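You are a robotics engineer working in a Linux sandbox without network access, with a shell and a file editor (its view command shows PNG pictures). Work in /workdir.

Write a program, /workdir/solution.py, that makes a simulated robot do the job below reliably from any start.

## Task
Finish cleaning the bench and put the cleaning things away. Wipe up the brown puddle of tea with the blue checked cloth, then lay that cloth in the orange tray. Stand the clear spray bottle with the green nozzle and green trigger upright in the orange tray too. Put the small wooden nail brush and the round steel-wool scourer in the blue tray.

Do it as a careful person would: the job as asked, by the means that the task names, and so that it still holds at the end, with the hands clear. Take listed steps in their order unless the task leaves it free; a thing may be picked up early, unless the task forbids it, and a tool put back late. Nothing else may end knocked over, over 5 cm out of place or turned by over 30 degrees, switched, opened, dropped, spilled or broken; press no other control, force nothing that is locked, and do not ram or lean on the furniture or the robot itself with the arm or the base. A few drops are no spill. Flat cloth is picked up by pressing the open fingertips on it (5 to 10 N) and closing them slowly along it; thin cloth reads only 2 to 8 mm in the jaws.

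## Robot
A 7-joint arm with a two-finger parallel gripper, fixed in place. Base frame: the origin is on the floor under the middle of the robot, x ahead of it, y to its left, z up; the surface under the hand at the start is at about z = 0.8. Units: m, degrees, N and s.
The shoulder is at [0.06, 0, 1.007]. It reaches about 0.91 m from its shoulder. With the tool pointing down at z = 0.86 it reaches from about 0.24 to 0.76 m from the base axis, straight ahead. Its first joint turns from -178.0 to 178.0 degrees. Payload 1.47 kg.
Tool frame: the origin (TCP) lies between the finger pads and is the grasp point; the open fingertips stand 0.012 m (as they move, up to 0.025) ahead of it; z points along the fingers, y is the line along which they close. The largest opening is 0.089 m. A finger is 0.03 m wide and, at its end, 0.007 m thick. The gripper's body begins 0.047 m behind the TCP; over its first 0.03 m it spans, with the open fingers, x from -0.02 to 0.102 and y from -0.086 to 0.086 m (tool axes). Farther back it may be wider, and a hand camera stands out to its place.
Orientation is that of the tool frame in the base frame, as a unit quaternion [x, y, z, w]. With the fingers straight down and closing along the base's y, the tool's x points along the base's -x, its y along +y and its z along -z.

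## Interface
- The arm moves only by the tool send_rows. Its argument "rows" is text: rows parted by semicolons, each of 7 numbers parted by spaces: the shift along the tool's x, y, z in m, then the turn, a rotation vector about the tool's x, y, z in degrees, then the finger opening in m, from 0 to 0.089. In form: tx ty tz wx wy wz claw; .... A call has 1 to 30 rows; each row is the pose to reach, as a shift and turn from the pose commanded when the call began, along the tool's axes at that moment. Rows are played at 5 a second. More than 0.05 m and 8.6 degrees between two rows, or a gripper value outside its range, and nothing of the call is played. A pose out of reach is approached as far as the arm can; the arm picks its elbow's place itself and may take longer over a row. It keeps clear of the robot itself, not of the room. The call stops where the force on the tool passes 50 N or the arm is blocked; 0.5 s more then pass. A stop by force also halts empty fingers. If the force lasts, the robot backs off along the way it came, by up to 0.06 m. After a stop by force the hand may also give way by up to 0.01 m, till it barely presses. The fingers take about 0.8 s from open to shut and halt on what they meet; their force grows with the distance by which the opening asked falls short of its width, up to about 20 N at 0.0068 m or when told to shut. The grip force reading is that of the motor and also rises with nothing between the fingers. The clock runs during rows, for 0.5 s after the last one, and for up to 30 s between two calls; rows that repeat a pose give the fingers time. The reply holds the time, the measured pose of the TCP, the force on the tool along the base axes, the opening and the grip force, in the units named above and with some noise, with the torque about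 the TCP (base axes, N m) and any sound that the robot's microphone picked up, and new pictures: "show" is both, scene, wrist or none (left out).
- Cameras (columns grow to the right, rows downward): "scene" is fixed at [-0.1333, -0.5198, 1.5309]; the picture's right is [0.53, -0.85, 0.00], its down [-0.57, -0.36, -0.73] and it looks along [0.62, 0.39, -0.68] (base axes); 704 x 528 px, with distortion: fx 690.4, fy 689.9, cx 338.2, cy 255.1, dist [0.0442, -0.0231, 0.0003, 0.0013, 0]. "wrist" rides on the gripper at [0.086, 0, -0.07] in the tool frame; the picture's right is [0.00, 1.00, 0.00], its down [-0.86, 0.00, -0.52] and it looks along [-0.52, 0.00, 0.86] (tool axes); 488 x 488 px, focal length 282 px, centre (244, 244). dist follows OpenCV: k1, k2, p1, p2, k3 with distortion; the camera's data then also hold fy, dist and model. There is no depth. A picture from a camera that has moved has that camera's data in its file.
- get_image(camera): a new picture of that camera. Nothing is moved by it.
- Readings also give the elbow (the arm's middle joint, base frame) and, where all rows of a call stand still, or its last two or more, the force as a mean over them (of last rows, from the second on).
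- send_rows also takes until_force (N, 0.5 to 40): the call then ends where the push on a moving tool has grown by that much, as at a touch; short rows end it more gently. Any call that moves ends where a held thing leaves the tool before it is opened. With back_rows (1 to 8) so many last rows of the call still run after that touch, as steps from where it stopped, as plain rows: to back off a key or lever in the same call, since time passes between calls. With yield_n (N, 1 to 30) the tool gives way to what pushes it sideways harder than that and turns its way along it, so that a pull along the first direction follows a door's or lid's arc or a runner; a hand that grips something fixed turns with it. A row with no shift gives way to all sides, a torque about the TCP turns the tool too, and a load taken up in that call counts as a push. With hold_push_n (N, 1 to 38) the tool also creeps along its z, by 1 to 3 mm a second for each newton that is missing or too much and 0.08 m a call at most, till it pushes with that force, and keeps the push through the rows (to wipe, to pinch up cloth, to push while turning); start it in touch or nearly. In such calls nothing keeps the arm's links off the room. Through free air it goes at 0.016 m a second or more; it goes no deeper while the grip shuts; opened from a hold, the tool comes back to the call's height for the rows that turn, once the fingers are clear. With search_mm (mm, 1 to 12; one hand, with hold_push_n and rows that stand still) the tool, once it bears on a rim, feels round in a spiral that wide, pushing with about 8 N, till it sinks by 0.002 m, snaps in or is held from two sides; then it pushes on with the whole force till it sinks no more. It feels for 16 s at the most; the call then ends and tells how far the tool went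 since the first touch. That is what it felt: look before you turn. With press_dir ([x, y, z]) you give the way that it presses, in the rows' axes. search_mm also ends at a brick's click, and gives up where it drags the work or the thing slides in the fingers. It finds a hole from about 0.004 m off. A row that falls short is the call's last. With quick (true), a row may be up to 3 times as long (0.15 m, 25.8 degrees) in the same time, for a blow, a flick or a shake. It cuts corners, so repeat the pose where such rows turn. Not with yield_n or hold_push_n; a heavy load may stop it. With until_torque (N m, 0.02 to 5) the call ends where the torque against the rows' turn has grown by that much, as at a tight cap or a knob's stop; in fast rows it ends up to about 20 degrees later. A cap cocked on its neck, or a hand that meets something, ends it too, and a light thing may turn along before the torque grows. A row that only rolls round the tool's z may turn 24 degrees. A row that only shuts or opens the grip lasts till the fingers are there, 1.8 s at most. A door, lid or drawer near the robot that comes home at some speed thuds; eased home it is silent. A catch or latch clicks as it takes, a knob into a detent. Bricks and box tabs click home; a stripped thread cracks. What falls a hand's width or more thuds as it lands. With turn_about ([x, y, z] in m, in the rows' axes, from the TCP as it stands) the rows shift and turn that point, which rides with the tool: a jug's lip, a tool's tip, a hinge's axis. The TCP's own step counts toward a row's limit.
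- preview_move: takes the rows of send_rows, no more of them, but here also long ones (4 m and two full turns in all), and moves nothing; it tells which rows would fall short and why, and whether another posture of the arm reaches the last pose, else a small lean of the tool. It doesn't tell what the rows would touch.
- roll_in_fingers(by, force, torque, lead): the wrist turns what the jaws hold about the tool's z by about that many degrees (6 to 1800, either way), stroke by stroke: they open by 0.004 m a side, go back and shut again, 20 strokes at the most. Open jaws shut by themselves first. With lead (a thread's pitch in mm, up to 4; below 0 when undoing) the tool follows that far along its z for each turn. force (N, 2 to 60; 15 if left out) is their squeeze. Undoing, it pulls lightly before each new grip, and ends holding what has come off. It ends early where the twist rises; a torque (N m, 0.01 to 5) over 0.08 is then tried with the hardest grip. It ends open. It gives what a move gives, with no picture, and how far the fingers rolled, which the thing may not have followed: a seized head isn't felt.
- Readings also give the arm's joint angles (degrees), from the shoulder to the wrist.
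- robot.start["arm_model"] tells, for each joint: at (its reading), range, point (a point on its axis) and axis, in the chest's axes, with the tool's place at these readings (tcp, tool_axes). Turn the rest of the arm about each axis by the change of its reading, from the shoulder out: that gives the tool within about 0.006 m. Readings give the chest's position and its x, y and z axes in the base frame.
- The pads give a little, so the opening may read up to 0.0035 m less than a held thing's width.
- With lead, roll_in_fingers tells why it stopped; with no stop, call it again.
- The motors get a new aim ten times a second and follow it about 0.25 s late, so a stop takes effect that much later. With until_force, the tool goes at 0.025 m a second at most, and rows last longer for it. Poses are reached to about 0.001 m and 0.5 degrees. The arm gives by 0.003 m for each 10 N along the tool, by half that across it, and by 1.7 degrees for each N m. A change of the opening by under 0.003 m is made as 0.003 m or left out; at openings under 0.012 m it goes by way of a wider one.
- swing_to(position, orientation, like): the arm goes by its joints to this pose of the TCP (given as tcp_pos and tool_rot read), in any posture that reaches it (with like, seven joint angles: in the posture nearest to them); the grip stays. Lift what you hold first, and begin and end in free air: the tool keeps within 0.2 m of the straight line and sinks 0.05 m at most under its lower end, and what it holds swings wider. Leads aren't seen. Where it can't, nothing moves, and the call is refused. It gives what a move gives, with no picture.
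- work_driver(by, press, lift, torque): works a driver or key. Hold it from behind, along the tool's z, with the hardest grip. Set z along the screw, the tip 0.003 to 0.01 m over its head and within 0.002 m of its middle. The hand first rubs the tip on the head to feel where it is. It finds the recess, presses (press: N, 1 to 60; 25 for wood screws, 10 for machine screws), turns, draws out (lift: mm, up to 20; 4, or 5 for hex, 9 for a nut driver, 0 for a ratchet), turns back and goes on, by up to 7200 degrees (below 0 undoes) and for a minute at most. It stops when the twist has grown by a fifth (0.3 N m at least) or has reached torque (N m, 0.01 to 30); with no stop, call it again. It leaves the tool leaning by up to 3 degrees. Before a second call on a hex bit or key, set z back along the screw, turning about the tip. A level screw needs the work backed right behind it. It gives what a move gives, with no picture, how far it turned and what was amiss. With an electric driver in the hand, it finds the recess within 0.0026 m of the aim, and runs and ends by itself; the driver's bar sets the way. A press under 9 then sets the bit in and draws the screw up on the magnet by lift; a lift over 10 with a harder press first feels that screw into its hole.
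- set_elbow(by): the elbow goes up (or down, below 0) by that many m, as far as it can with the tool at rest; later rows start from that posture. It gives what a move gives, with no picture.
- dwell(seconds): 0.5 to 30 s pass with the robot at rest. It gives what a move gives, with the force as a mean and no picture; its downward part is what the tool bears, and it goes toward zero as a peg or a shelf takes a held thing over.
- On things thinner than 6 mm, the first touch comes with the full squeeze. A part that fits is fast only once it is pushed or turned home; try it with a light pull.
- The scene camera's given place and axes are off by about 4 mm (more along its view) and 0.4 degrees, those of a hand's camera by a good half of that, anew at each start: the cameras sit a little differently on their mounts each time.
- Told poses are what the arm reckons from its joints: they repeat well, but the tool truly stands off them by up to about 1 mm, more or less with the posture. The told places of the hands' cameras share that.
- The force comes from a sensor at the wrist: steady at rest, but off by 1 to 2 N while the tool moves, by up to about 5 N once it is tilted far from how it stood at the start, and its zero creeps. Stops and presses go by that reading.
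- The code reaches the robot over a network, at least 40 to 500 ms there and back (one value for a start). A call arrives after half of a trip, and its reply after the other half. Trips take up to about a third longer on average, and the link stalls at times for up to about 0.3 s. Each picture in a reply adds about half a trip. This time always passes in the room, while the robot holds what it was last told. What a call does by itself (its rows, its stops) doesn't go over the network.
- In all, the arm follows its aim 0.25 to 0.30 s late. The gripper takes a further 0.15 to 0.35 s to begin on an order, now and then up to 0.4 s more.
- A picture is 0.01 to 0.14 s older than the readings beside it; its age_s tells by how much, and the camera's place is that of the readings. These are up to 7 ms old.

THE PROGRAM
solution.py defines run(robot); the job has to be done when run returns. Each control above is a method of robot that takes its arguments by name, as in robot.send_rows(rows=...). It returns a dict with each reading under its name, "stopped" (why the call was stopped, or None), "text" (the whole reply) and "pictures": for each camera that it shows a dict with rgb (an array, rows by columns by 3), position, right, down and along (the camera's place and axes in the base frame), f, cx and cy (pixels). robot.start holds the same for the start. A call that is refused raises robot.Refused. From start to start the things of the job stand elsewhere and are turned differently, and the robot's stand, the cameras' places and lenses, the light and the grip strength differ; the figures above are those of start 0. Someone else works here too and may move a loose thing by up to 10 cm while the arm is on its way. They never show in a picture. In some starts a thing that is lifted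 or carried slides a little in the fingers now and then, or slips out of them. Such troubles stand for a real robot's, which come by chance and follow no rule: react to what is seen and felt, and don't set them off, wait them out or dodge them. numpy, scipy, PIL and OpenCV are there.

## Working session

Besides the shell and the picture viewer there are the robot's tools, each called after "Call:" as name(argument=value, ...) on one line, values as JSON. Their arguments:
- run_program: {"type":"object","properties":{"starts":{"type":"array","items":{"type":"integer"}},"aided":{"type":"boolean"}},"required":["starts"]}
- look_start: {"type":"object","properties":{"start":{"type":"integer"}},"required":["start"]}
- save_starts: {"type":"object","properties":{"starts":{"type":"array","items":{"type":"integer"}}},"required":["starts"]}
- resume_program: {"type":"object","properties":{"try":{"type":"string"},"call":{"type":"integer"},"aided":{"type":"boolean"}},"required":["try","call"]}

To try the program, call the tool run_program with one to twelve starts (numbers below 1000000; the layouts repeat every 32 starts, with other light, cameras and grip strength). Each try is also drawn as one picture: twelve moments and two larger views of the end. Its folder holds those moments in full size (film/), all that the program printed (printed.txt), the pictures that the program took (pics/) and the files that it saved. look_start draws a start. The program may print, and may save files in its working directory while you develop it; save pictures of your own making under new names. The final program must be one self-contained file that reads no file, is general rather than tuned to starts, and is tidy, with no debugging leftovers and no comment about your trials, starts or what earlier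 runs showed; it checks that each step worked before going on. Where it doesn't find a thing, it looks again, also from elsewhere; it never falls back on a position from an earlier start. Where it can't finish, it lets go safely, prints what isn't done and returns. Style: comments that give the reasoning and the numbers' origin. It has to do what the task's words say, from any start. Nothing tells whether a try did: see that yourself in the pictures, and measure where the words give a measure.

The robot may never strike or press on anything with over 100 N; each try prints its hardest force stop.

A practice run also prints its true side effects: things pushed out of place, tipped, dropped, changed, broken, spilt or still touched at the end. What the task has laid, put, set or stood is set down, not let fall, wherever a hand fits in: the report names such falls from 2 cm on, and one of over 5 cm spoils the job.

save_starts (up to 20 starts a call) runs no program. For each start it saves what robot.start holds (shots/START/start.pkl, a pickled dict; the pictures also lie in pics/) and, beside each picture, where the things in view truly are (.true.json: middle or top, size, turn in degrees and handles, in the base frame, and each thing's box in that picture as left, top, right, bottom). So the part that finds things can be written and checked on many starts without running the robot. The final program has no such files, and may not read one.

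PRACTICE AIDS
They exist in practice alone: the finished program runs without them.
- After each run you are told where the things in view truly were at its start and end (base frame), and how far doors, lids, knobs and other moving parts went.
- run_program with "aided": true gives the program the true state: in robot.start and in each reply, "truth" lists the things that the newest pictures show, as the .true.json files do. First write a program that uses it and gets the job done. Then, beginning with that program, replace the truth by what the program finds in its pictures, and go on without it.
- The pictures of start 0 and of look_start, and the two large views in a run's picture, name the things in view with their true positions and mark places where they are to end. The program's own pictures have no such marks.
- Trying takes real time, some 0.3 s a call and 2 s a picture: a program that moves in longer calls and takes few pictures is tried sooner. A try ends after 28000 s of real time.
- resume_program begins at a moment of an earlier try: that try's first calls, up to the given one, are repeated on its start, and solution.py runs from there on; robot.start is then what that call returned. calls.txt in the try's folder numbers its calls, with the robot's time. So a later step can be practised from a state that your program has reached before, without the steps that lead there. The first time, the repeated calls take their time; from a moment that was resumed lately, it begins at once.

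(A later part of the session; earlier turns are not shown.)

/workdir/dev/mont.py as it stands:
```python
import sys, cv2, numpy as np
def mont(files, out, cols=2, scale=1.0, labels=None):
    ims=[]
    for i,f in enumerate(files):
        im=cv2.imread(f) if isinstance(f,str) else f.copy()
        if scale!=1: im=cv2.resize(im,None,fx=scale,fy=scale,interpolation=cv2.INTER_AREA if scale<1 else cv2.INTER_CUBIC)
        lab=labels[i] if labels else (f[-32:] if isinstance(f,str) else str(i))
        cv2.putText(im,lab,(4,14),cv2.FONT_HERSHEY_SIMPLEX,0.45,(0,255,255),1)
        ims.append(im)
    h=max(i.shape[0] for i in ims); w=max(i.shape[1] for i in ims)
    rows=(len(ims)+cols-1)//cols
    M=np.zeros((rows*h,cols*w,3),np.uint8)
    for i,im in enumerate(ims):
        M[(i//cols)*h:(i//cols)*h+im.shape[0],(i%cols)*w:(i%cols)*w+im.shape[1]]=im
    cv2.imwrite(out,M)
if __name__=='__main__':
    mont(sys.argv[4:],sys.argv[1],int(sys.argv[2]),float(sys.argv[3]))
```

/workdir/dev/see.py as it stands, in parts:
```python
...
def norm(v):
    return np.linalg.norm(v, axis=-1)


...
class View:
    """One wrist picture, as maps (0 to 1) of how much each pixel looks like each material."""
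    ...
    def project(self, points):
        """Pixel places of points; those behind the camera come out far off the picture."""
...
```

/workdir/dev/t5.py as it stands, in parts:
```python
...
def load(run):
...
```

Call:
run_program(starts=[21,2,4,5,6,9,10,11,12,13,14,15], aided=true)

```text
start 21: the program ran to its end; ended at 370 s after 172 calls; force stops 0; side effects: nail brush was let fall 2 cm into its place; picture: runs/011_start21/film.png
truly, at the start (base frame, m): checked cloth middle [0.421, 0.169, 0.803], its own corners [[0.512, 0.172, 0.805], [0.512, 0.177, 0.806], [0.501, 0.163, 0.809], [0.496, 0.166, 0.808]], 26% lying open; tray top [0.172, 0.503, 0.804], turned -138.0 degrees; green-topped spray bottle middle [0.537, 0.029, 0.907], turned -45.0 degrees; nail brush middle [0.433, 0.364, 0.817], turned -164.0 degrees; tray top [0.534, 0.594, 0.804], turned 34.0 degrees; steel scourer middle [0.665, 0.075, 0.817], turned -45.0 degrees; green nozzle middle [0.499, 0.066, 1.064], turned to 0.0 degrees (shut 0.0, open 90.0); green trigger middle [0.499, 0.067, 1.028], turned to -0.0 degrees (shut 0.0, open 30.0); spray head middle [0.536, 0.03, 0.941], turned -45.0 degrees; blue nozzle middle [0.431, 0.545, 1.068], turned to 0.0 degrees (shut 0.0, open 90.0); blue trigger middle [0.431, 0.544, 1.032], turned to -0.0 degrees (shut 0.0, open 30.0); spray head middle [0.477, 0.569, 0.945], turned 27.0 degrees
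truly, at the end (base frame, m): checked cloth middle [0.17, 0.584, 0.818], its own corners [[0.222, 0.619, 0.807], [0.218, 0.622, 0.806], [0.209, 0.638, 0.826], [0.204, 0.635, 0.826]], 11% lying open; tray top [0.172, 0.503, 0.804], turned -138.0 degrees; green-topped spray bottle middle [0.247, 0.521, 0.911], turned 22.0 degrees; nail brush middle [0.509, 0.503, 0.821], turned -113.0 degrees; tray top [0.535, 0.593, 0.804], turned 35.0 degrees; steel scourer middle [0.6, 0.62, 0.821], turned -12.0 degrees; blue nozzle middle [0.433, 0.544, 1.068], turned to 0.0 degrees (shut 0.0, open 90.0); spray head middle [0.478, 0.568, 0.945], turned 28.0 degrees; blue trigger middle [0.432, 0.543, 1.032], turned to -0.0 degrees (shut 0.0, open 30.0); spray head middle [0.244, 0.52, 0.945], turned 22.0 degrees; green nozzle middle [0.197, 0.501, 1.068], turned to 0.0 degrees (shut 0.0, open 90.0); green trigger middle [0.196, 0.5, 1.032], turned to -0.0 degrees (shut 0.0, open 30.0); blue-topped spray bottle middle [0.48, 0.569, 0.911], turned 28.0 degrees; kitchen cleaner trigger middle [0.78, 0.447, 1.025], turned to -0.0 degrees (shut 0.0, open 20.0); plastic tray middle [0.535, 0.593, 0.826], turned 35.0 degrees; soap dispenser pump middle [0.785, 0.573, 0.958], slid to -0.0 (shut 0.0, open 0.013)
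truly, parts that move: green nozzle turns from 0 (shut) to 90 (open) degrees: 0 at the start, 0 to 0 on the way, 0 at the end; green trigger turns from 0 (shut) to 30 (open) degrees: -0 at the start, -0 to -0 on the way, -0 at the end; blue nozzle turns from 0 (shut) to 90 (open) degrees: 0 at the start, 0 to 0 on the way, 0 at the end; blue trigger turns from 0 (shut) to 30 (open) degrees: -0 at the start, -0 to -0 on the way, -0 at the end; kitchen cleaner trigger turns from 0 (shut) to 20 (open) degrees: -0 at the start, -0 to -0 on the way, -0 at the end; soap dispenser pump slides from 0 (shut) to 13 (open) mm: -0 at the start, -0 to -0 on the way, -0 at the end
All done.

start 2: the program ran to its end; ended at 390 s after 174 calls; force stops 0; side effects: none; picture: runs/011_start2/film.png
truly, at the start (base frame, m): checked cloth middle [0.367, -0.229, 0.803], its own corners [[0.434, -0.291, 0.805], [0.437, -0.287, 0.806], [0.419, -0.289, 0.809], [0.418, -0.284, 0.808]], 26% lying open; tray top [0.43, 0.198, 0.804], turned -86.0 degrees; green-topped spray bottle middle [0.35, -0.41, 0.907], turned -90.0 degrees; nail brush middle [0.661, -0.409, 0.817], turned -143.0 degrees; steel scourer middle [0.549, -0.206, 0.817], turned 152.0 degrees; green nozzle middle [0.35, -0.356, 1.064], turned to 0.0 degrees (shut 0.0, open 90.0); green trigger middle [0.35, -0.355, 1.028], turned to -0.0 degrees (shut 0.0, open 30.0); spray head middle [0.35, -0.408, 0.941], turned -90.0 degrees; sponge middle [0.69, -0.21, 0.816]; kitchen cleaner trigger middle [0.817, -0.286, 1.025], turned to -0.0 degrees (shut 0.0, open 20.0); kitchen cleaner middle [0.83, -0.32, 0.935], turned -70.0 degrees; spray head middle [0.771, 0.072, 0.945], turned -97.0 degrees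; scrubbing brush middle [0.707, -0.52, 0.842], turned -10.0 degrees
truly, at the end (base frame, m): checked cloth middle [0.369, 0.25, 0.819], its own corners [[0.381, 0.31, 0.81], [0.377, 0.309, 0.808], [0.355, 0.313, 0.837], [0.354, 0.31, 0.835]], 12% lying open; tray top [0.43, 0.198, 0.804], turned -86.0 degrees; green-topped spray bottle middle [0.469, 0.261, 0.911], turned 25.0 degrees; nail brush middle [0.801, -0.052, 0.821], turned -137.0 degrees; tray top [0.76, 0.01, 0.804], turned -90.0 degrees; steel scourer middle [0.724, -0.028, 0.821], turned -157.0 degrees; spray head middle [0.771, 0.072, 0.945], turned -97.0 degrees; blue nozzle middle [0.778, 0.123, 1.068], turned to 0.0 degrees (shut 0.0, open 90.0); blue trigger middle [0.778, 0.124, 1.032], turned to -0.0 degrees (shut 0.0, open 30.0); green nozzle middle [0.42, 0.239, 1.068], turned to 0.0 degrees (shut 0.0, open 90.0); spray head middle [0.467, 0.26, 0.945], turned 25.0 degrees; blue-topped spray bottle middle [0.771, 0.069, 0.911], turned -97.0 degrees; kitchen cleaner trigger middle [0.817, -0.286, 1.025], turned to -0.0 degrees (shut 0.0, open 20.0); green trigger middle [0.419, 0.238, 1.032], turned to -0.0 degrees (shut 0.0, open 30.0); soap dispenser pump middle [0.91, -0.2, 0.958], slid to -0.0 (shut 0.0, open 0.013); plastic tray middle [0.76, 0.01, 0.826], turned -90.0 degrees
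truly, parts that move: green nozzle turns from 0 (shut) to 90 (open) degrees: 0 at the start, 0 to 0 on the way, 0 at the end; green trigger turns from 0 (shut) to 30 (open) degrees: -0 at the start, -0 to -0 on the way, -0 at the end; kitchen cleaner trigger turns from 0 (shut) to 20 (open) degrees: -0 at the start, -0 to -0 on the way, -0 at the end; blue nozzle turns from 0 (shut) to 90 (open) degrees: 0 at the start, 0 to 0 on the way, 0 at the end; blue trigger turns from 0 (shut) to 30 (open) degrees: -0 at the start, -0 to -0 on the way, -0 at the end; soap dispenser pump slides from 0 (shut) to 13 (open) mm: -0 at the start, -0 to -0 on the way, -0 at the end
All done.

start 4: the program ran to its end; ended at 355 s after 176 calls; force stops 0; side effects: none; picture: runs/011_start4/film.png
truly, at the start (base frame, m): checked cloth middle [0.317, -0.229, 0.803], its own corners [[0.384, -0.291, 0.805], [0.387, -0.287, 0.806], [0.369, -0.289, 0.809], [0.368, -0.284, 0.808]], 26% lying open; tray top [0.404, 0.203, 0.804], turned 101.0 degrees; green-topped spray bottle middle [0.3, -0.41, 0.907], turned -90.0 degrees; nail brush middle [0.477, -0.42, 0.817], turned 163.0 degrees; tray top [0.71, 0.01, 0.804], turned -90.0 degrees; steel scourer middle [0.629, -0.404, 0.817], turned 36.0 degrees; plastic tray middle [0.404, 0.203, 0.826], turned 101.0 degrees; checked cloth middle [0.384, 0.254, 0.807], its own corners [[0.307, 0.302, 0.809], [0.305, 0.298, 0.81], [0.321, 0.303, 0.813], [0.324, 0.299, 0.813]], 26% lying open; blue nozzle middle [0.728, 0.123, 1.068], turned to 0.0 degrees (shut 0.0, open 90.0); spray head middle [0.721, 0.072, 0.945], turned -97.0 degrees; blue trigger middle [0.728, 0.124, 1.032], turned to -0.0 degrees (shut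 0.0, open 30.0); measuring jug middle [0.675, 0.25, 0.872], turned 110.0 degrees; blue-topped spray bottle middle [0.721, 0.069, 0.911], turned -97.0 degrees
truly, at the end (base frame, m): checked cloth middle [0.471, 0.16, 0.818], its own corners [[0.468, 0.098, 0.808], [0.472, 0.1, 0.806], [0.504, 0.102, 0.826], [0.5, 0.105, 0.826]], 12% lying open; green-topped spray bottle middle [0.386, 0.138, 0.911], turned 18.0 degrees; nail brush middle [0.753, -0.035, 0.821], turned -117.0 degrees; tray top [0.71, 0.01, 0.804], turned -90.0 degrees; steel scourer middle [0.677, -0.035, 0.821], turned -18.0 degrees; spray head middle [0.721, 0.072, 0.945], turned -97.0 degrees; blue nozzle middle [0.728, 0.123, 1.068], turned to 0.0 degrees (shut 0.0, open 90.0); blue trigger middle [0.728, 0.124, 1.032], turned to -0.0 degrees (shut 0.0, open 30.0); spray head middle [0.383, 0.137, 0.945], turned 18.0 degrees; green nozzle middle [0.334, 0.121, 1.068], turned to 0.0 degrees (shut 0.0, open 90.0); green trigger middle [0.334, 0.121, 1.032], turned to -0.0 degrees (shut 0.0, open 30.0); kitchen cleaner trigger middle [0.767, -0.286, 1.025], turned to -0.0 degrees (shut 0.0, open 20.0); blue-topped spray bottle middle [0.721, 0.069, 0.911], turned -97.0 degrees; soap dispenser pump middle [0.86, -0.2, 0.958], slid to -0.0 (shut 0.0, open 0.013); plastic tray middle [0.71, 0.01, 0.826], turned -90.0 degrees; sponge middle [0.64, -0.21, 0.816]
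truly, parts that move: blue nozzle turns from 0 (shut) to 90 (open) degrees: 0 at the start, 0 to 0 on the way, 0 at the end; blue trigger turns from 0 (shut) to 30 (open) degrees: -0 at the start, -0 to -0 on the way, -0 at the end; green nozzle turns from 0 (shut) to 90 (open) degrees: 0 at the start, 0 to 0 on the way, 0 at the end; green trigger turns from 0 (shut) to 30 (open) degrees: -0 at the start, -0 to -0 on the way, -0 at the end; right double base unit door turns from 0 (shut) to 108 (open) degrees: 0 at the start, 0 to 0 on the way, 0 at the end; left double base unit door turns from 0 (shut) to 108 (open) degrees: 0 at the start, 0 to 0 on the way, 0 at the end; kitchen cleaner trigger turns from 0 (shut) to 20 (open) degrees: -0 at the start, -0 to -0 on the way, -0 at the end; soap dispenser pump slides from 0 (shut) to 13 (open) mm: -0 at the start, -0 to -0 on the way, -0 at the end
While putting the scourer in the blue tray: the arm fell short of its pose
All done.

start 5: the program ran to its end; ended at 427 s after 198 calls; force stops 0; side effects: none; picture: runs/011_start5/film.png
truly, at the start (base frame, m): checked cloth middle [0.317, -0.229, 0.803], its own corners [[0.384, -0.291, 0.805], [0.387, -0.287, 0.806], [0.369, -0.289, 0.809], [0.368, -0.284, 0.808]], 26% lying open; tray top [0.297, 0.238, 0.804], turned 89.0 degrees; green-topped spray bottle middle [0.3, -0.41, 0.907], turned -90.0 degrees; nail brush middle [0.458, -0.219, 0.817], turned -141.0 degrees; tray top [0.71, 0.01, 0.804], turned -90.0 degrees; steel scourer middle [0.583, -0.384, 0.817], turned -92.0 degrees; green trigger middle [0.3, -0.355, 1.028], turned to -0.0 degrees (shut 0.0, open 30.0); green nozzle middle [0.3, -0.356, 1.064], turned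 to 0.0 degrees (shut 0.0, open 90.0); sponge middle [0.64, -0.21, 0.816]; spray head middle [0.3, -0.408, 0.941], turned -90.0 degrees; spray head middle [0.721, 0.072, 0.945], turned -97.0 degrees; kitchen cleaner trigger middle [0.767, -0.286, 1.025], turned to -0.0 degrees (shut 0.0, open 20.0); blue-topped spray bottle middle [0.721, 0.069, 0.911], turned -97.0 degrees; plastic tray middle [0.71, 0.01, 0.826], turned -90.0 degrees; kitchen cleaner middle [0.78, -0.32, 0.935], turned -70.0 degrees; soap dispenser pump middle [0.86, -0.2, 0.958], slid to -0.0 (shut 0.0, open 0.013)
truly, at the end (base frame, m): checked cloth middle [0.353, 0.186, 0.819], its own corners [[0.344, 0.126, 0.805], [0.347, 0.125, 0.805], [0.375, 0.12, 0.819], [0.372, 0.124, 0.819]], 14% lying open; tray top [0.297, 0.238, 0.804], turned 89.0 degrees; green-topped spray bottle middle [0.259, 0.181, 0.911], turned 17.0 degrees; nail brush middle [0.748, -0.039, 0.821], turned -125.0 degrees; tray top [0.71, 0.01, 0.804], turned -90.0 degrees; steel scourer middle [0.673, -0.042, 0.821], turned -29.0 degrees; spray head middle [0.721, 0.072, 0.945], turned -97.0 degrees; blue nozzle middle [0.728, 0.123, 1.068], turned to 0.0 degrees (shut 0.0, open 90.0); blue trigger middle [0.728, 0.124, 1.032], turned to -0.0 degrees (shut 0.0, open 30.0); kitchen cleaner trigger middle [0.767, -0.286, 1.025], turned to -0.0 degrees (shut 0.0, open 20.0); blue-topped spray bottle middle [0.721, 0.069, 0.911], turned -97.0 degrees; soap dispenser pump middle [0.86, -0.2, 0.958], slid to -0.0 (shut 0.0, open 0.013); spray head middle [0.257, 0.18, 0.945], turned 17.0 degrees; plastic tray middle [0.71, 0.01, 0.826], turned -90.0 degrees; green nozzle middle [0.208, 0.165, 1.068], turned to 0.0 degrees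 (shut 0.0, open 90.0); sponge middle [0.64, -0.21, 0.816]
truly, parts that move: green trigger turns from 0 (shut) to 30 (open) degrees: -0 at the start, -0 to -0 on the way, -0 at the end; green nozzle turns from 0 (shut) to 90 (open) degrees: 0 at the start, 0 to 0 on the way, 0 at the end; kitchen cleaner trigger turns from 0 (shut) to 20 (open) degrees: -0 at the start, -0 to -0 on the way, -0 at the end; soap dispenser pump slides from 0 (shut) to 13 (open) mm: -0 at the start, -0 to -0 on the way, -0 at the end; blue nozzle turns from 0 (shut) to 90 (open) degrees: 0 at the start, 0 to 0 on the way, 0 at the end; blue trigger turns from 0 (shut) to 30 (open) degrees: -0 at the start, -0 to -0 on the way, -0 at the end; right double base unit door turns from 0 (shut) to 108 (open) degrees: 0 at the start, 0 to 0 on the way, 0 at the end; left double base unit door turns from 0 (shut) to 108 (open) degrees: 0 at the start, 0 to 0 on the way, 0 at the end
While putting the scourer in the blue tray: stopped in row 16: the held thing left the tool; the commanded pose is now the measured one
All done.

start 6: the program ran to its end; ended at 415 s after 220 calls; force stops 0; side effects: nail brush tipped; picture: runs/011_start6/film.png
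truly, at the start (base frame, m): checked cloth middle [0.417, -0.229, 0.803], its own corners [[0.484, -0.291, 0.805], [0.487, -0.287, 0.806], [0.469, -0.289, 0.809], [0.468, -0.284, 0.808]], 26% lying open; tray top [0.384, 0.201, 0.804], turned -97.0 degrees; green-topped spray bottle middle [0.4, -0.41, 0.907], turned -90.0 degrees; nail brush middle [0.587, -0.176, 0.817], turned -41.0 degrees; tray top [0.81, 0.01, 0.804], turned -90.0 degrees; steel scourer middle [0.702, -0.414, 0.817], turned -15.0 degrees; green nozzle middle [0.4, -0.356, 1.064], turned to 0.0 degrees (shut 0.0, open 90.0); green trigger middle [0.4, -0.355, 1.028], turned to -0.0 degrees (shut 0.0, open 30.0); spray head middle [0.4, -0.408, 0.941], turned -90.0 degrees; kitchen cleaner trigger middle [0.867, -0.286, 1.025], turned to -0.0 degrees (shut 0.0, open 20.0); sponge middle [0.74, -0.21, 0.816]
truly, at the end (base frame, m): checked cloth middle [0.333, 0.264, 0.817], its own corners [[0.362, 0.317, 0.805], [0.355, 0.318, 0.805], [0.342, 0.324, 0.818], [0.339, 0.324, 0.836]], 11% lying open; tray top [0.384, 0.201, 0.804], turned -97.0 degrees; green-topped spray bottle middle [0.429, 0.256, 0.911], turned 14.0 degrees; nail brush middle [0.841, -0.05, 0.822], turned 40.0 degrees; tray top [0.81, 0.01, 0.804], turned -90.0 degrees; steel scourer middle [0.763, -0.021, 0.821], turned 33.0 degrees; spray head middle [0.821, 0.072, 0.945], turned -97.0 degrees; blue nozzle middle [0.828, 0.123, 1.068], turned to 0.0 degrees (shut 0.0, open 90.0); blue trigger middle [0.828, 0.124, 1.032], turned to -0.0 degrees (shut 0.0, open 30.0); blue-topped spray bottle middle [0.821, 0.07, 0.911], turned -97.0 degrees; kitchen cleaner trigger middle [0.867, -0.286, 1.025], turned to -0.0 degrees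 (shut 0.0, open 20.0); spray head middle [0.427, 0.255, 0.945], turned 14.0 degrees; green nozzle middle [0.377, 0.243, 1.068], turned to 0.0 degrees (shut 0.0, open 90.0); green trigger middle [0.376, 0.243, 1.032], turned to -0.0 degrees (shut 0.0, open 30.0); plastic tray middle [0.81, 0.01, 0.826], turned -90.0 degrees; soap dispenser pump middle [0.96, -0.2, 0.958], slid to -0.0 (shut 0.0, open 0.013)
truly, parts that move: green nozzle turns from 0 (shut) to 90 (open) degrees: 0 at the start, 0 to 0 on the way, 0 at the end; green trigger turns from 0 (shut) to 30 (open) degrees: -0 at the start, -0 to -0 on the way, -0 at the end; kitchen cleaner trigger turns from 0 (shut) to 20 (open) degrees: -0 at the start, -0 to -0 on the way, -0 at the end; blue nozzle turns from 0 (shut) to 90 (open) degrees: 0 at the start, 0 to 0 on the way, 0 at the end; right double base unit door turns from 0 (shut) to 108 (open) degrees: 0 at the start, 0 to 0 on the way, 0 at the end; left double base unit door turns from 0 (shut) to 108 (open) degrees: 0 at the start, 0 to 0 on the way, 0 at the end; blue trigger turns from 0 (shut) to 30 (open) degrees: -0 at the start, -0 to -0 on the way, -0 at the end; second drawer slides from 0 (shut) to 475 (open) mm: 0 at the start, 0 to 0 on the way, 0 at the end
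While putting the nail brush in the blue tray: stopped in row 5: the held thing left the tool; the commanded pose is now the measured one
While putting the nail brush in the blue tray: stopped in row 15: the held thing left the tool; the commanded pose is now the measured one
All done.

start 9: the program ran to its end; ended at 445 s after 204 calls; force stops 0; side effects: nail brush tipped; picture: runs/011_start9/film.png
truly, at the start (base frame, m): checked cloth middle [0.367, -0.279, 0.803], its own corners [[0.434, -0.341, 0.805], [0.437, -0.337, 0.806], [0.419, -0.339, 0.809], [0.418, -0.334, 0.808]], 26% lying open; tray top [0.346, 0.165, 0.804], turned 42.0 degrees; green-topped spray bottle middle [0.35, -0.46, 0.907], turned -90.0 degrees; nail brush middle [0.517, -0.3, 0.817], turned -84.0 degrees; steel scourer middle [0.709, -0.435, 0.817], turned -7.0 degrees; green nozzle middle [0.35, -0.406, 1.064], turned to 0.0 degrees (shut 0.0, open 90.0); spray head middle [0.35, -0.458, 0.941], turned -90.0 degrees; green trigger middle [0.35, -0.405, 1.028], turned to -0.0 degrees (shut 0.0, open 30.0)
truly, at the end (base frame, m): checked cloth middle [0.352, 0.09, 0.817], its own corners [[0.299, 0.052, 0.805], [0.303, 0.048, 0.805], [0.305, 0.039, 0.822], [0.31, 0.042, 0.824]], 11% lying open; tray top [0.346, 0.165, 0.804], turned 42.0 degrees; green-topped spray bottle middle [0.28, 0.159, 0.911], turned 14.0 degrees; nail brush middle [0.719, -0.077, 0.822], turned 56.0 degrees; tray top [0.76, -0.04, 0.804], turned -90.0 degrees; steel scourer middle [0.805, -0.092, 0.821], turned 5.0 degrees; spray head middle [0.771, 0.022, 0.945], turned -97.0 degrees; blue nozzle middle [0.778, 0.073, 1.068], turned to 0.0 degrees (shut 0.0, open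 90.0); blue trigger middle [0.778, 0.074, 1.032], turned to -0.0 degrees (shut 0.0, open 30.0); blue-topped spray bottle middle [0.771, 0.019, 0.911], turned -97.0 degrees; kitchen cleaner trigger middle [0.817, -0.336, 1.025], turned to -0.0 degrees (shut 0.0, open 20.0); soap dispenser pump middle [0.91, -0.25, 0.958], slid to -0.0 (shut 0.0, open 0.013); plastic tray middle [0.76, -0.04, 0.826], turned -90.0 degrees; sponge middle [0.69, -0.26, 0.816]; measuring jug middle [0.725, 0.2, 0.872], turned 110.0 degrees
truly, parts that move: green nozzle turns from 0 (shut) to 90 (open) degrees: 0 at the start, 0 to 0 on the way, 0 at the end; green trigger turns from 0 (shut) to 30 (open) degrees: -0 at the start, -0 to -0 on the way, -0 at the end; blue nozzle turns from 0 (shut) to 90 (open) degrees: 0 at the start, 0 to 0 on the way, 0 at the end; blue trigger turns from 0 (shut) to 30 (open) degrees: -0 at the start, -0 to -0 on the way, -0 at the end; kitchen cleaner trigger turns from 0 (shut) to 20 (open) degrees: -0 at the start, -0 to -0 on the way, -0 at the end; soap dispenser pump slides from 0 (shut) to 13 (open) mm: -0 at the start, -0 to -0 on the way, -0 at the end
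While putting the nail brush in the blue tray: stopped in row 6: the held thing left the tool; the commanded pose is now the measured one
All done.

start 10: the program ran to its end; ended at 342 s after 176 calls; force stops 0; side effects: none; picture: runs/011_start10/film.png
truly, at the start (base frame, m): checked cloth middle [0.367, -0.229, 0.803], its own corners [[0.434, -0.291, 0.805], [0.437, -0.287, 0.806], [0.419, -0.289, 0.809], [0.418, -0.284, 0.808]], 26% lying open; tray top [0.396, 0.258, 0.804], turned -73.0 degrees; green-topped spray bottle middle [0.35, -0.41, 0.907], turned -90.0 degrees; nail brush middle [0.441, -0.552, 0.817], turned 58.0 degrees; tray top [0.76, 0.01, 0.804], turned -90.0 degrees; steel scourer middle [0.571, -0.113, 0.817], turned 99.0 degrees; green trigger middle [0.35, -0.355, 1.028], turned to -0.0 degrees (shut 0.0, open 30.0); green nozzle middle [0.35, -0.356, 1.064], turned to 0.0 degrees (shut 0.0, open 90.0); checked cloth middle [0.422, 0.21, 0.807], its own corners [[0.504, 0.17, 0.809], [0.505, 0.175, 0.81], [0.489, 0.167, 0.813], [0.486, 0.172, 0.813]], 27% lying open; spray head middle [0.35, -0.408, 0.941], turned -90.0 degrees; plastic tray middle [0.396, 0.258, 0.826], turned -73.0 degrees; spray head middle [0.771, 0.072, 0.945], turned -97.0 degrees; sponge middle [0.69, -0.21, 0.816]; blue nozzle middle [0.778, 0.123, 1.068], turned to 0.0 degrees (shut 0.0, open 90.0); blue-topped spray bottle middle [0.771, 0.069, 0.911], turned -97.0 degrees; plastic tray middle [0.76, 0.01, 0.826], turned -90.0 degrees
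truly, at the end (base frame, m): checked cloth middle [0.428, 0.317, 0.818], its own corners [[0.392, 0.369, 0.806], [0.391, 0.364, 0.805], [0.366, 0.347, 0.812], [0.372, 0.352, 0.818]], 12% lying open; tray top [0.396, 0.258, 0.804], turned -73.0 degrees; green-topped spray bottle middle [0.34, 0.302, 0.911], turned 38.0 degrees; nail brush middle [0.801, -0.042, 0.821], turned -120.0 degrees; tray top [0.76, 0.01, 0.804], turned -90.0 degrees; steel scourer middle [0.725, -0.029, 0.821], turned 115.0 degrees; spray head middle [0.771, 0.072, 0.945], turned -97.0 degrees; blue nozzle middle [0.778, 0.123, 1.068], turned to 0.0 degrees (shut 0.0, open 90.0); blue trigger middle [0.778, 0.124, 1.032], turned to -0.0 degrees (shut 0.0, open 30.0); blue-topped spray bottle middle [0.771, 0.069, 0.911], turned -97.0 degrees; kitchen cleaner trigger middle [0.817, -0.286, 1.025], turned to -0.0 degrees (shut 0.0, open 20.0); soap dispenser pump middle [0.91, -0.2, 0.958], slid to -0.0 (shut 0.0, open 0.013); plastic tray middle [0.76, 0.01, 0.826], turned -90.0 degrees; sponge middle [0.69, -0.21, 0.816]
truly, parts that move: green trigger turns from 0 (shut) to 30 (open) degrees: -0 at the start, -0 to -0 on the way, -0 at the end; green nozzle turns from 0 (shut) to 90 (open) degrees: 0 at the start, 0 to 0 on the way, 0 at the end; blue nozzle turns from 0 (shut) to 90 (open) degrees: 0 at the start, 0 to 0 on the way, 0 at the end; blue trigger turns from 0 (shut) to 30 (open) degrees: -0 at the start, -0 to -0 on the way, -0 at the end; kitchen cleaner trigger turns from 0 (shut) to 20 (open) degrees: -0 at the start, -0 to -0 on the way, -0 at the end; soap dispenser pump slides from 0 (shut) to 13 (open) mm: -0 at the start, -0 to -0 on the way, -0 at the end
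All done.

start 11: the program ran to its end; ended at 344 s after 173 calls; force stops 0; side effects: none; picture: runs/011_start11/film.png
truly, at the start (base frame, m): checked cloth middle [0.417, -0.229, 0.803], its own corners [[0.484, -0.291, 0.805], [0.487, -0.287, 0.806], [0.469, -0.289, 0.809], [0.468, -0.284, 0.808]], 26% lying open; tray top [0.368, 0.281, 0.804], turned 83.0 degrees; green-topped spray bottle middle [0.4, -0.41, 0.907], turned -90.0 degrees; nail brush middle [0.644, -0.097, 0.817], turned -58.0 degrees; tray top [0.81, 0.01, 0.804], turned -90.0 degrees; steel scourer middle [0.594, -0.537, 0.817], turned -33.0 degrees; green nozzle middle [0.4, -0.356, 1.064], turned to 0.0 degrees (shut 0.0, open 90.0); spray head middle [0.4, -0.408, 0.941], turned -90.0 degrees; green trigger middle [0.4, -0.356, 1.028], turned to -0.0 degrees (shut 0.0, open 30.0)
truly, at the end (base frame, m): checked cloth middle [0.424, 0.226, 0.818], its own corners [[0.413, 0.167, 0.806], [0.419, 0.166, 0.805], [0.434, 0.16, 0.817], [0.436, 0.165, 0.821]], 12% lying open; tray top [0.368, 0.281, 0.804], turned 83.0 degrees; green-topped spray bottle middle [0.331, 0.229, 0.911], turned 16.0 degrees; nail brush middle [0.845, -0.046, 0.821], turned 41.0 degrees; tray top [0.81, 0.01, 0.804], turned -90.0 degrees; steel scourer middle [0.775, -0.022, 0.821], turned -10.0 degrees; spray head middle [0.821, 0.072, 0.945], turned -97.0 degrees; blue nozzle middle [0.828, 0.123, 1.068], turned to 0.0 degrees (shut 0.0, open 90.0); blue trigger middle [0.828, 0.124, 1.032], turned to -0.0 degrees (shut 0.0, open 30.0); blue-topped spray bottle middle [0.821, 0.069, 0.911], turned -97.0 degrees; kitchen cleaner trigger middle [0.867, -0.286, 1.025], turned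 to -0.0 degrees (shut 0.0, open 20.0); plastic tray middle [0.81, 0.01, 0.826], turned -90.0 degrees; soap dispenser pump middle [0.96, -0.2, 0.958], slid to -0.0 (shut 0.0, open 0.013)
truly, parts that move: green nozzle turns from 0 (shut) to 90 (open) degrees: 0 at the start, 0 to 0 on the way, 0 at the end; green trigger turns from 0 (shut) to 30 (open) degrees: -0 at the start, -0 to -0 on the way, -0 at the end; blue nozzle turns from 0 (shut) to 90 (open) degrees: 0 at the start, 0 to 0 on the way, 0 at the end; blue trigger turns from 0 (shut) to 30 (open) degrees: -0 at the start, -0 to -0 on the way, -0 at the end; kitchen cleaner trigger turns from 0 (shut) to 20 (open) degrees: -0 at the start, -0 to -0 on the way, -0 at the end; soap dispenser pump slides from 0 (shut) to 13 (open) mm: -0 at the start, -0 to -0 on the way, -0 at the end
All done.

start 12: the program ran to its end; ended at 398 s after 174 calls; force stops 0; side effects: none; picture: runs/011_start12/film.png
truly, at the start (base frame, m): checked cloth middle [0.367, -0.229, 0.803], its own corners [[0.434, -0.291, 0.805], [0.437, -0.287, 0.806], [0.419, -0.289, 0.809], [0.418, -0.284, 0.808]], 26% lying open; tray top [0.389, 0.212, 0.804], turned 140.0 degrees; green-topped spray bottle middle [0.35, -0.41, 0.907], turned -90.0 degrees; nail brush middle [0.531, -0.228, 0.817], turned 157.0 degrees; tray top [0.729, -0.008, 0.804], turned 170.0 degrees; steel scourer middle [0.614, -0.382, 0.817], turned 64.0 degrees; green nozzle middle [0.35, -0.356, 1.064], turned to 0.0 degrees (shut 0.0, open 90.0); green trigger middle [0.35, -0.355, 1.028], turned to -0.0 degrees (shut 0.0, open 30.0); spray head middle [0.35, -0.408, 0.941], turned -90.0 degrees; spray head middle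 [0.788, -0.03, 0.945], turned 163.0 degrees; plastic tray middle [0.389, 0.212, 0.826], turned 140.0 degrees; checked cloth middle [0.341, 0.239, 0.807], its own corners [[0.251, 0.227, 0.809], [0.252, 0.223, 0.81], [0.261, 0.238, 0.813], [0.266, 0.236, 0.813]], 27% lying open
truly, at the end (base frame, m): checked cloth middle [0.463, 0.219, 0.821], its own corners [[0.515, 0.204, 0.805], [0.517, 0.202, 0.807], [0.521, 0.189, 0.812], [0.519, 0.187, 0.816]], 13% lying open; tray top [0.389, 0.212, 0.804], turned 140.0 degrees; green-topped spray bottle middle [0.409, 0.14, 0.911], turned 16.0 degrees; nail brush middle [0.674, -0.042, 0.821], turned 136.0 degrees; tray top [0.729, -0.008, 0.804], turned 170.0 degrees; steel scourer middle [0.707, 0.027, 0.821], turned 96.0 degrees; spray head middle [0.788, -0.03, 0.945], turned 163.0 degrees; blue nozzle middle [0.837, -0.044, 1.068], turned to 0.0 degrees (shut 0.0, open 90.0); spray head middle [0.407, 0.14, 0.945], turned 16.0 degrees; green nozzle middle [0.358, 0.126, 1.068], turned to 0.0 degrees (shut 0.0, open 90.0); green trigger middle [0.357, 0.126, 1.032], turned to -0.0 degrees (shut 0.0, open 30.0); blue-topped spray bottle middle [0.786, -0.029, 0.911], turned 163.0 degrees; kitchen cleaner trigger middle [0.817, -0.286, 1.025], turned to -0.0 degrees (shut 0.0, open 20.0); plastic tray middle [0.729, -0.008, 0.826], turned 170.0 degrees; measuring jug middle [0.725, 0.25, 0.872], turned 110.0 degrees
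truly, parts that move: green nozzle turns from 0 (shut) to 90 (open) degrees: 0 at the start, 0 to 0 on the way, 0 at the end; green trigger turns from 0 (shut) to 30 (open) degrees: -0 at the start, -0 to -0 on the way, -0 at the end; blue nozzle turns from 0 (shut) to 90 (open) degrees: 0 at the start, 0 to 0 on the way, 0 at the end; right double base unit door turns from 0 (shut) to 108 (open) degrees: 0 at the start, 0 to 0 on the way, 0 at the end; left double base unit door turns from 0 (shut) to 108 (open) degrees: 0 at the start, 0 to 0 on the way, 0 at the end; second drawer slides from 0 (shut) to 475 (open) mm: 0 at the start, 0 to 0 on the way, 0 at the end; kitchen cleaner trigger turns from 0 (shut) to 20 (open) degrees: -0 at the start, -0 to -0 on the way, -0 at the end; soap dispenser pump slides from 0 (shut) to 13 (open) mm: -0 at the start, -0 to -0 on the way, -0 at the end
All done.

start 13: the program ran to its end; ended at 415 s after 223 calls; force stops 0; side effects: none; picture: runs/011_start13/film.png
truly, at the start (base frame, m): checked cloth middle [0.367, -0.179, 0.803], its own corners [[0.434, -0.241, 0.805], [0.437, -0.237, 0.806], [0.419, -0.239, 0.809], [0.418, -0.234, 0.808]], 26% lying open; tray top [0.378, 0.289, 0.804], turned -24.0 degrees; green-topped spray bottle middle [0.35, -0.36, 0.907], turned -90.0 degrees; nail brush middle [0.589, -0.076, 0.817], turned -115.0 degrees; tray top [0.76, 0.06, 0.804], turned -90.0 degrees; steel scourer middle [0.723, -0.321, 0.817], turned -164.0 degrees; green nozzle middle [0.35, -0.306, 1.064], turned to 0.0 degrees (shut 0.0, open 90.0); green trigger middle [0.35, -0.305, 1.028], turned to -0.0 degrees (shut 0.0, open 30.0); spray head middle [0.35, -0.358, 0.941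], turned -90.0 degrees; kitchen cleaner trigger middle [0.817, -0.236, 1.025], turned to -0.0 degrees (shut 0.0, open 20.0); sponge middle [0.69, -0.16, 0.816]; kitchen cleaner middle [0.83, -0.27, 0.935], turned -70.0 degrees; scrubbing brush middle [0.707, -0.47, 0.842], turned -10.0 degrees; spray head middle [0.771, 0.122, 0.945], turned -97.0 degrees
truly, at the end (base frame, m): checked cloth middle [0.309, 0.261, 0.818], its own corners [[0.254, 0.284, 0.805], [0.254, 0.285, 0.807], [0.248, 0.275, 0.805], [0.244, 0.269, 0.806]], 12% lying open; tray top [0.378, 0.289, 0.804], turned -24.0 degrees; green-topped spray bottle middle [0.347, 0.353, 0.911], turned 42.0 degrees; nail brush middle [0.723, 0.011, 0.821], turned 106.0 degrees; tray top [0.76, 0.06, 0.804], turned -90.0 degrees; steel scourer middle [0.803, 0.021, 0.821], turned -46.0 degrees; spray head middle [0.771, 0.122, 0.945], turned -97.0 degrees; blue nozzle middle [0.778, 0.173, 1.068], turned to 0.0 degrees (shut 0.0, open 90.0); blue trigger middle [0.778, 0.174, 1.032], turned to -0.0 degrees (shut 0.0, open 30.0); kitchen cleaner trigger middle [0.817, -0.236, 1.025], turned to -0.0 degrees (shut 0.0, open 20.0); blue-topped spray bottle middle [0.771, 0.119, 0.911], turned -97.0 degrees; soap dispenser pump middle [0.91, -0.15, 0.958], slid to -0.0 (shut 0.0, open 0.013); plastic tray middle [0.76, 0.06, 0.826], turned -90.0 degrees; sponge middle [0.69, -0.16, 0.816]
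truly, parts that move: green nozzle turns from 0 (shut) to 90 (open) degrees: 0 at the start, 0 to 0 on the way, 0 at the end; green trigger turns from 0 (shut) to 30 (open) degrees: -0 at the start, -0 to -0 on the way, -0 at the end; kitchen cleaner trigger turns from 0 (shut) to 20 (open) degrees: -0 at the start, -0 to -0 on the way, -0 at the end; blue nozzle turns from 0 (shut) to 90 (open) degrees: 0 at the start, 0 to 0 on the way, 0 at the end; blue trigger turns from 0 (shut) to 30 (open) degrees: -0 at the start, -0 to -0 on the way, -0 at the end; right double base unit door turns from 0 (shut) to 108 (open) degrees: 0 at the start, 0 to 0 on the way, 0 at the end; left double base unit door turns from 0 (shut) to 108 (open) degrees: 0 at the start, 0 to 0 on the way, 0 at the end; top drawer slides from 0 (shut) to 475 (open) mm: 0 at the start, 0 to 0 on the way, 0 at the end
While putting the scourer in the blue tray: stopped in row 14: the held thing left the tool; the commanded pose is now the measured one
While putting the scourer in the blue tray: stopped in row 6: the held thing left the tool; the commanded pose is now the measured one
All done.

start 14: the program ran to its end; ended at 392 s after 195 calls; force stops 0; side effects: none; picture: runs/011_start14/film.png
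truly, at the start (base frame, m): checked cloth middle [0.417, -0.229, 0.803], its own corners [[0.484, -0.291, 0.805], [0.487, -0.287, 0.806], [0.469, -0.289, 0.809], [0.468, -0.284, 0.808]], 26% lying open; tray top [0.378, 0.208, 0.804], turned 96.0 degrees; green-topped spray bottle middle [0.4, -0.41, 0.907], turned -90.0 degrees; nail brush middle [0.541, -0.111, 0.817], turned -101.0 degrees; tray top [0.81, 0.01, 0.804], turned -90.0 degrees; steel scourer middle [0.614, -0.33, 0.817], turned 164.0 degrees; green nozzle middle [0.4, -0.356, 1.064], turned to 0.0 degrees (shut 0.0, open 90.0); green trigger middle [0.4, -0.356, 1.028], turned to -0.0 degrees (shut 0.0, open 30.0); spray head middle [0.4, -0.408, 0.941], turned -90.0 degrees; plastic tray middle [0.378, 0.208, 0.826], turned 96.0 degrees; checked cloth middle [0.362, 0.26, 0.807], its own corners [[0.289, 0.314, 0.809], [0.287, 0.31, 0.81], [0.304, 0.315, 0.813], [0.306, 0.31, 0.813]], 26% lying open
truly, at the end (base frame, m): checked cloth middle [0.445, 0.164, 0.818], its own corners [[0.448, 0.1, 0.806], [0.451, 0.102, 0.805], [0.465, 0.1, 0.822], [0.462, 0.104, 0.825]], 10% lying open; tray top [0.378, 0.208, 0.804], turned 96.0 degrees; green-topped spray bottle middle [0.345, 0.14, 0.911], turned 17.0 degrees; nail brush middle [0.843, -0.049, 0.821], turned 43.0 degrees; tray top [0.81, 0.01, 0.804], turned -90.0 degrees; steel scourer middle [0.768, -0.032, 0.821], turned -163.0 degrees; spray head middle [0.821, 0.072, 0.945], turned -97.0 degrees; blue nozzle middle [0.828, 0.123, 1.068], turned to 0.0 degrees (shut 0.0, open 90.0); blue trigger middle [0.828, 0.124, 1.032], turned to -0.0 degrees (shut 0.0, open 30.0); blue-topped spray bottle middle [0.821, 0.069, 0.911], turned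 -97.0 degrees; kitchen cleaner trigger middle [0.867, -0.286, 1.025], turned to -0.0 degrees (shut 0.0, open 20.0); spray head middle [0.343, 0.14, 0.945], turned 17.0 degrees; green nozzle middle [0.294, 0.124, 1.068], turned to 0.0 degrees (shut 0.0, open 90.0); plastic tray middle [0.81, 0.01, 0.826], turned -90.0 degrees; soap dispenser pump middle [0.96, -0.2, 0.958], slid to -0.0 (shut 0.0, open 0.013); green trigger middle [0.293, 0.124, 1.032], turned to -0.0 degrees (shut 0.0, open 30.0)
truly, parts that move: green nozzle turns from 0 (shut) to 90 (open) degrees: 0 at the start, 0 to 0 on the way, 0 at the end; green trigger turns from 0 (shut) to 30 (open) degrees: -0 at the start, -0 to -0 on the way, -0 at the end; blue nozzle turns from 0 (shut) to 90 (open) degrees: 0 at the start, 0 to 0 on the way, 0 at the end; soap dispenser pump slides from 0 (shut) to 13 (open) mm: -0 at the start, -0 to -0 on the way, -0 at the end; blue trigger turns from 0 (shut) to 30 (open) degrees: -0 at the start, -0 to -0 on the way, -0 at the end; kitchen cleaner trigger turns from 0 (shut) to 20 (open) degrees: -0 at the start, -0 to -0 on the way, -0 at the end
While standing the bottle in the orange tray: stopped in row 4: the held thing left the tool; the commanded pose is now the measured one
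All done.

start 15: the program ran to its end; ended at 328 s after 175 calls; force stops 0; side effects: none; picture: runs/011_start15/film.png
truly, at the start (base frame, m): checked cloth middle [0.417, -0.229, 0.803], its own corners [[0.484, -0.291, 0.805], [0.487, -0.287, 0.806], [0.469, -0.289, 0.809], [0.468, -0.284, 0.808]], 26% lying open; tray top [0.395, 0.186, 0.804], turned -99.0 degrees; green-topped spray bottle middle [0.4, -0.41, 0.907], turned -90.0 degrees; nail brush middle [0.605, -0.541, 0.817], turned -89.0 degrees; tray top [0.81, 0.01, 0.804], turned -90.0 degrees; steel scourer middle [0.574, -0.227, 0.817], turned -103.0 degrees; green nozzle middle [0.4, -0.356, 1.064], turned to 0.0 degrees (shut 0.0, open 90.0); green trigger middle [0.4, -0.356, 1.028], turned to -0.0 degrees (shut 0.0, open 30.0); spray head middle [0.4, -0.408, 0.941], turned -90.0 degrees; checked cloth middle [0.397, 0.131, 0.807], its own corners [[0.453, 0.06, 0.809], [0.456, 0.063, 0.81], [0.438, 0.063, 0.813], [0.438, 0.068, 0.813]], 27% lying open; sponge middle [0.74, -0.21, 0.816]; plastic tray middle [0.395, 0.186, 0.826], turned -99.0 degrees
truly, at the end (base frame, m): checked cloth middle [0.343, 0.245, 0.816], its own corners [[0.355, 0.308, 0.806], [0.351, 0.308, 0.805], [0.339, 0.314, 0.823], [0.343, 0.311, 0.825]], 14% lying open; tray top [0.395, 0.186, 0.804], turned -99.0 degrees; green-topped spray bottle middle [0.445, 0.233, 0.911], turned -34.0 degrees; nail brush middle [0.837, -0.051, 0.821], turned 43.0 degrees; tray top [0.81, 0.01, 0.804], turned -90.0 degrees; steel scourer middle [0.771, -0.022, 0.821], turned -73.0 degrees; spray head middle [0.821, 0.072, 0.945], turned -97.0 degrees; blue nozzle middle [0.828, 0.123, 1.068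], turned to 0.0 degrees (shut 0.0, open 90.0); blue trigger middle [0.828, 0.124, 1.032], turned to -0.0 degrees (shut 0.0, open 30.0); blue-topped spray bottle middle [0.821, 0.069, 0.911], turned -97.0 degrees; spray head middle [0.443, 0.234, 0.945], turned -34.0 degrees; kitchen cleaner trigger middle [0.867, -0.286, 1.025], turned to -0.0 degrees (shut 0.0, open 20.0); green nozzle middle [0.4, 0.262, 1.068], turned to 0.0 degrees (shut 0.0, open 90.0); green trigger middle [0.399, 0.263, 1.032], turned to -0.0 degrees (shut 0.0, open 30.0); plastic tray middle [0.81, 0.01, 0.826], turned -90.0 degrees; soap dispenser pump middle [0.96, -0.2, 0.958], slid to -0.0 (shut 0.0, open 0.013)
truly, parts that move: green nozzle turns from 0 (shut) to 90 (open) degrees: 0 at the start, 0 to 0 on the way, 0 at the end; green trigger turns from 0 (shut) to 30 (open) degrees: -0 at the start, -0 to -0 on the way, -0 at the end; blue nozzle turns from 0 (shut) to 90 (open) degrees: 0 at the start, 0 to 0 on the way, 0 at the end; right double base unit door turns from 0 (shut) to 108 (open) degrees: 0 at the start, 0 to 0 on the way, 0 at the end; left double base unit door turns from 0 (shut) to 108 (open) degrees: 0 at the start, 0 to 0 on the way, 0 at the end; blue trigger turns from 0 (shut) to 30 (open) degrees: -0 at the start, -0 to -0 on the way, -0 at the end; kitchen cleaner trigger turns from 0 (shut) to 20 (open) degrees: -0 at the start, -0 to -0 on the way, -0 at the end; soap dispenser pump slides from 0 (shut) to 13 (open) mm: -0 at the start, -0 to -0 on the way, -0 at the end
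All done.
```

```bash
cd /workdir; for r in 6 9; do echo "--- $r"; grep -n -E "MISHAP|find brush|home_in brush|STOP.*left|== take|gap 0.03[0-9]* " runs/011_start$r/log.txt | awk -F: '$1>170' | sed -e 's/q \[[^]]*\]//' | cut -c1-170 | grep -v -E "swing_to|send_rows 2 " | head -32; done; cat dev/pv.py
```

```text
--- 6
176:  > find brush Thing(0.589 -0.173 y-41 s1.00) 0.0s
186:== take brush
190:  > find brush Thing(0.589 -0.173 y-41 s1.00) 0.0s
196:  > home_in brush App([  0.585  -0.171   0.831 -40.976  18.048  -0.72 ] hov[ 0.57  -0.157  0.911] cost 0.12 clear 0.031) 1.0s
198:135 send_rows 11  t 246.7 p [0.5849, -0.1705, 0.8317] F [-0.6, -0.9, 0.0] gap 0.0355   
199:136 send_rows 6  t 248.2 p [0.5752, -0.1617, 0.8835] F [-0.3, -0.9, -0.2] gap 0.0148  STOP stopped in row 5: the held thing left the tool; the commanded pose is now t
200:!! MISHAP take brush stopped in row 5: the held thing left the tool; the commanded pose is now the measured one
201:!! MISHAP put_away brush stopped in row 5: the held thing left the tool; the commanded pose is now the measured one
211:  > find brush Thing(0.584 -0.167 y-43 s1.00) 0.0s
221:== take brush
225:  > find brush Thing(0.584 -0.168 y-43 s1.00) 0.0s
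231:  > home_in brush App([  0.58   -0.166   0.831 -42.995  16.942  -0.663] hov[ 0.566 -0.151  0.911] cost 0.12 clear 0.035) 1.0s
233:156 send_rows 11  t 285.3 p [0.5805, -0.1656, 0.8311] F [-0.7, -0.7, -0.4] gap 0.0355   
234:157 send_rows 6  t 287.2 p [0.5703, -0.1561, 0.8874] F [-0.7, -0.7, -1.1] gap 0.0355   
238:158 send_rows 24  t 293.0 p [0.6225, -0.0963, 0.9113] F [-0.2, -0.6, 0.0] gap 0.024  STOP stopped in row 15: the held thing left the tool; the commanded pose is now t
239:!! MISHAP set_down brush stopped in row 15: the held thing left the tool; the commanded pose is now the measured one
240:!! MISHAP put_away brush stopped in row 15: the held thing left the tool; the commanded pose is now the measured one
250:  > find brush Thing(0.640 -0.147 y-7 s0.67) 0.0s
254:  > find brush Thing(0.640 -0.147 y-7 s0.66) 0.0s
264:== take brush
268:  > find brush Thing(0.641 -0.146 y-7 s0.65) 0.0s
274:  > home_in brush App([ 0.631 -0.146  0.833 -6.996 17.608 -6.375] hov[ 0.607 -0.134  0.913] cost 1.50 clear 0.007) 1.1s
276:181 send_rows 11  t 331.5 p [0.6308, -0.1458, 0.8338] F [-0.5, -1.2, -0.6] gap 0.034   
277:182 send_rows 6  t 333.4 p [0.614, -0.1377, 0.889] F [-0.5, -1.0, -0.9] gap 0.034   
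281:183 send_rows 18  t 340.0 p [0.8036, -0.0606, 0.9186] F [0.0, -0.4, -1.3] gap 0.034   
282:184 send_rows 12 {'until_force': 2.0} t 343.1 p [0.8239, -0.0543, 0.8648] F [-0.1, -0.3, -0.2] gap 0.034   
283:185 send_rows 15 {'until_force': 2.0} t 345.9 p [0.8312, -0.0522, 0.8405] F [-0.1, 0.0, -0.2] gap 0.034  STOP stopped in row 11: the force on the tool changed by as m
292:  > find brush Thing(0.845 -0.051 y39 s0.61) 0.0s
306:== take scourer
--- 9
175:  > find brush Thing(0.521 -0.302 y-83 s1.00) 0.0s
185:== take brush
189:  > find brush Thing(0.520 -0.302 y-83 s1.00) 0.0s
195:  > home_in brush App([  0.516  -0.297   0.831 -83.114  11.91    0.117] hov[ 0.515 -0.287  0.911] cost 0.11 clear 0.054) 1.0s
197:132 send_rows 11  t 277.4 p [0.5164, -0.2982, 0.8311] F [-0.2, 0.0, 0.2] gap 0.0355   
198:133 send_rows 6  t 279.6 p [0.5154, -0.2903, 0.8863] F [-0.3, 0.0, -0.1] gap 0.0241  STOP stopped in row 6: the held thing left the tool; the commanded pose is now th
199:!! MISHAP take brush stopped in row 6: the held thing left the tool; the commanded pose is now the measured one
200:!! MISHAP put_away brush stopped in row 6: the held thing left the tool; the commanded pose is now the measured one
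210:  > find brush Thing(0.492 -0.329 y82 s0.67) 0.0s
220:== take brush
224:  > find brush Thing(0.493 -0.328 y82 s0.68) 0.0s
234:  > find brush Thing(0.483 -0.260 y82 s0.66) 0.0s
238:  > find brush Thing(0.484 -0.259 y83 s0.67) 0.0s
244:  > home_in brush App([  0.481  -0.256   0.831 -97.412  18.229  -0.141] hov[ 0.485 -0.23   0.911] cost 0.20 clear 0.060) 2.1s
246:162 send_rows 11  t 345.2 p [0.4808, -0.2564, 0.8318] F [-0.3, -0.2, 0.1] gap 0.034   
247:163 send_rows 6  t 347.3 p [0.4845, -0.2369, 0.8876] F [-0.2, -0.1, -0.6] gap 0.034   
251:164 send_rows 28  t 356.4 p [0.5817, -0.0922, 0.9066] F [-0.2, -0.3, -0.7] gap 0.034   
252:165 send_rows 6  t 358.5 p [0.7141, -0.104, 0.9193] F [-0.5, 0.0, -0.5] gap 0.034   
253:166 send_rows 12 {'until_force': 2.0} t 361.9 p [0.7178, -0.0878, 0.8636] F [-0.4, -0.1, -0.6] gap 0.034   
254:167 send_rows 14 {'until_force': 2.0} t 364.8 p [0.7204, -0.0812, 0.8393] F [-0.4, 0.0, 0.1] gap 0.034  STOP stopped in row 10: the force on the tool changed by as mu
263:  > find brush Thing(0.731 -0.084 y55 s0.60) 0.0s
277:== take scourer
# pv.py run material[,material] n1 n2 ... : picture and material maps of numbered calls
import sys; sys.path.insert(0,'dev')
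from t5 import *
run='runs/'+sys.argv[1]; C=pickle.load(open(run+'/calls.pkl','rb')); ims=[]; mats=[m for m in sys.argv[2].split(',') if m!='-']
def view(n):
    r=C[n][2]; rd=r['reading']; d=r['pictures']['wrist']
    v=View(d,np.array(rd['tcp_pos']),Rotation.from_quat(rd['tool_rot']).as_matrix(),rd['finger_gap']); v.rgb=d['rgb']; return v
for n in map(int,sys.argv[3:]):
    v=view(n); ims.append(np.ascontiguousarray(v.rgb[...,::-1]))
    if mats:
        m=np.zeros(v.rgb.shape,np.float32)
        for k,name in enumerate(mats): m[...,2-k]=np.nan_to_num(v.maps[name],nan=0.2)*255
        ims.append(m.astype(np.uint8))
mont(ims,'view/m1.png',4,0.75 if len(ims)>3 else 1)
```

```bash
cd /workdir; sed -n 205,245p runs/011_start9/log.txt | grep image | tr '\n' ' '; echo; sed -n 245,275p runs/011_start6/log.txt | grep image | tr '\n' ' '; cat > dev/crop.py <<'E'
# crop.py out half scale run:call:x:y ... crops round a world point
import sys; sys.path.insert(0,'dev')
from t5 import *
half=int(sys.argv[1]); ims=[]; cache={}
for a in sys.argv[2:]:
    run,n,x,y=a.split(':'); 
    if run not in cache: cache[run]=pickle.load(open('runs/'+run+'/calls.pkl','rb'))
    r=cache[run][int(n)][2]; rd=r['reading']; d=r['pictures']['wrist']
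    v=View(d,np.array(rd['tcp_pos']),Rotation.from_quat(rd['tool_rot']).as_matrix(),rd['finger_gap'])
    p=np.array([[float(x),float(y),0.82]]); c=v.project(p)[0]; h=int(half/1000*v.focal[0]/np.linalg.norm(p[0]-v.eye))
    im=cv2.getRectSubPix(np.ascontiguousarray(d['rgb'][...,::-1]),(2*h,2*h),(float(c[0]),float(c[1])))
    ims.append(cv2.resize(im,(300,300),interpolation=cv2.INTER_CUBIC))
mont(ims,'view/m1.png',4,1)
E
```

```text
139 image wrist 142 image wrist 145 image wrist 148 image wrist 150 image wrist 154 image wrist 157 image wrist 159 image wrist 
164 image wrist 167 image wrist 170 image wrist 173 image wrist 176 image wrist 178 image wrist 
```

```bash
cd /workdir; sed -n 170,200p runs/011_start9/log.txt | grep image | tr '\n' ' '; python dev/crop.py 90 011_start9:139:0.492:-0.329 011_start9:154:0.484:-0.26 011_start9:157:0.484:-0.26 011_start9:159:0.484:-0.26 011_start6:167:0.64:-0.147 011_start6:178:0.64:-0.147 011_start9:127:0.52:-0.302 011_start9:129:0.52:-0.302
```

```text
118 image wrist 121 image wrist 124 image wrist 127 image wrist 129 image wrist 
```

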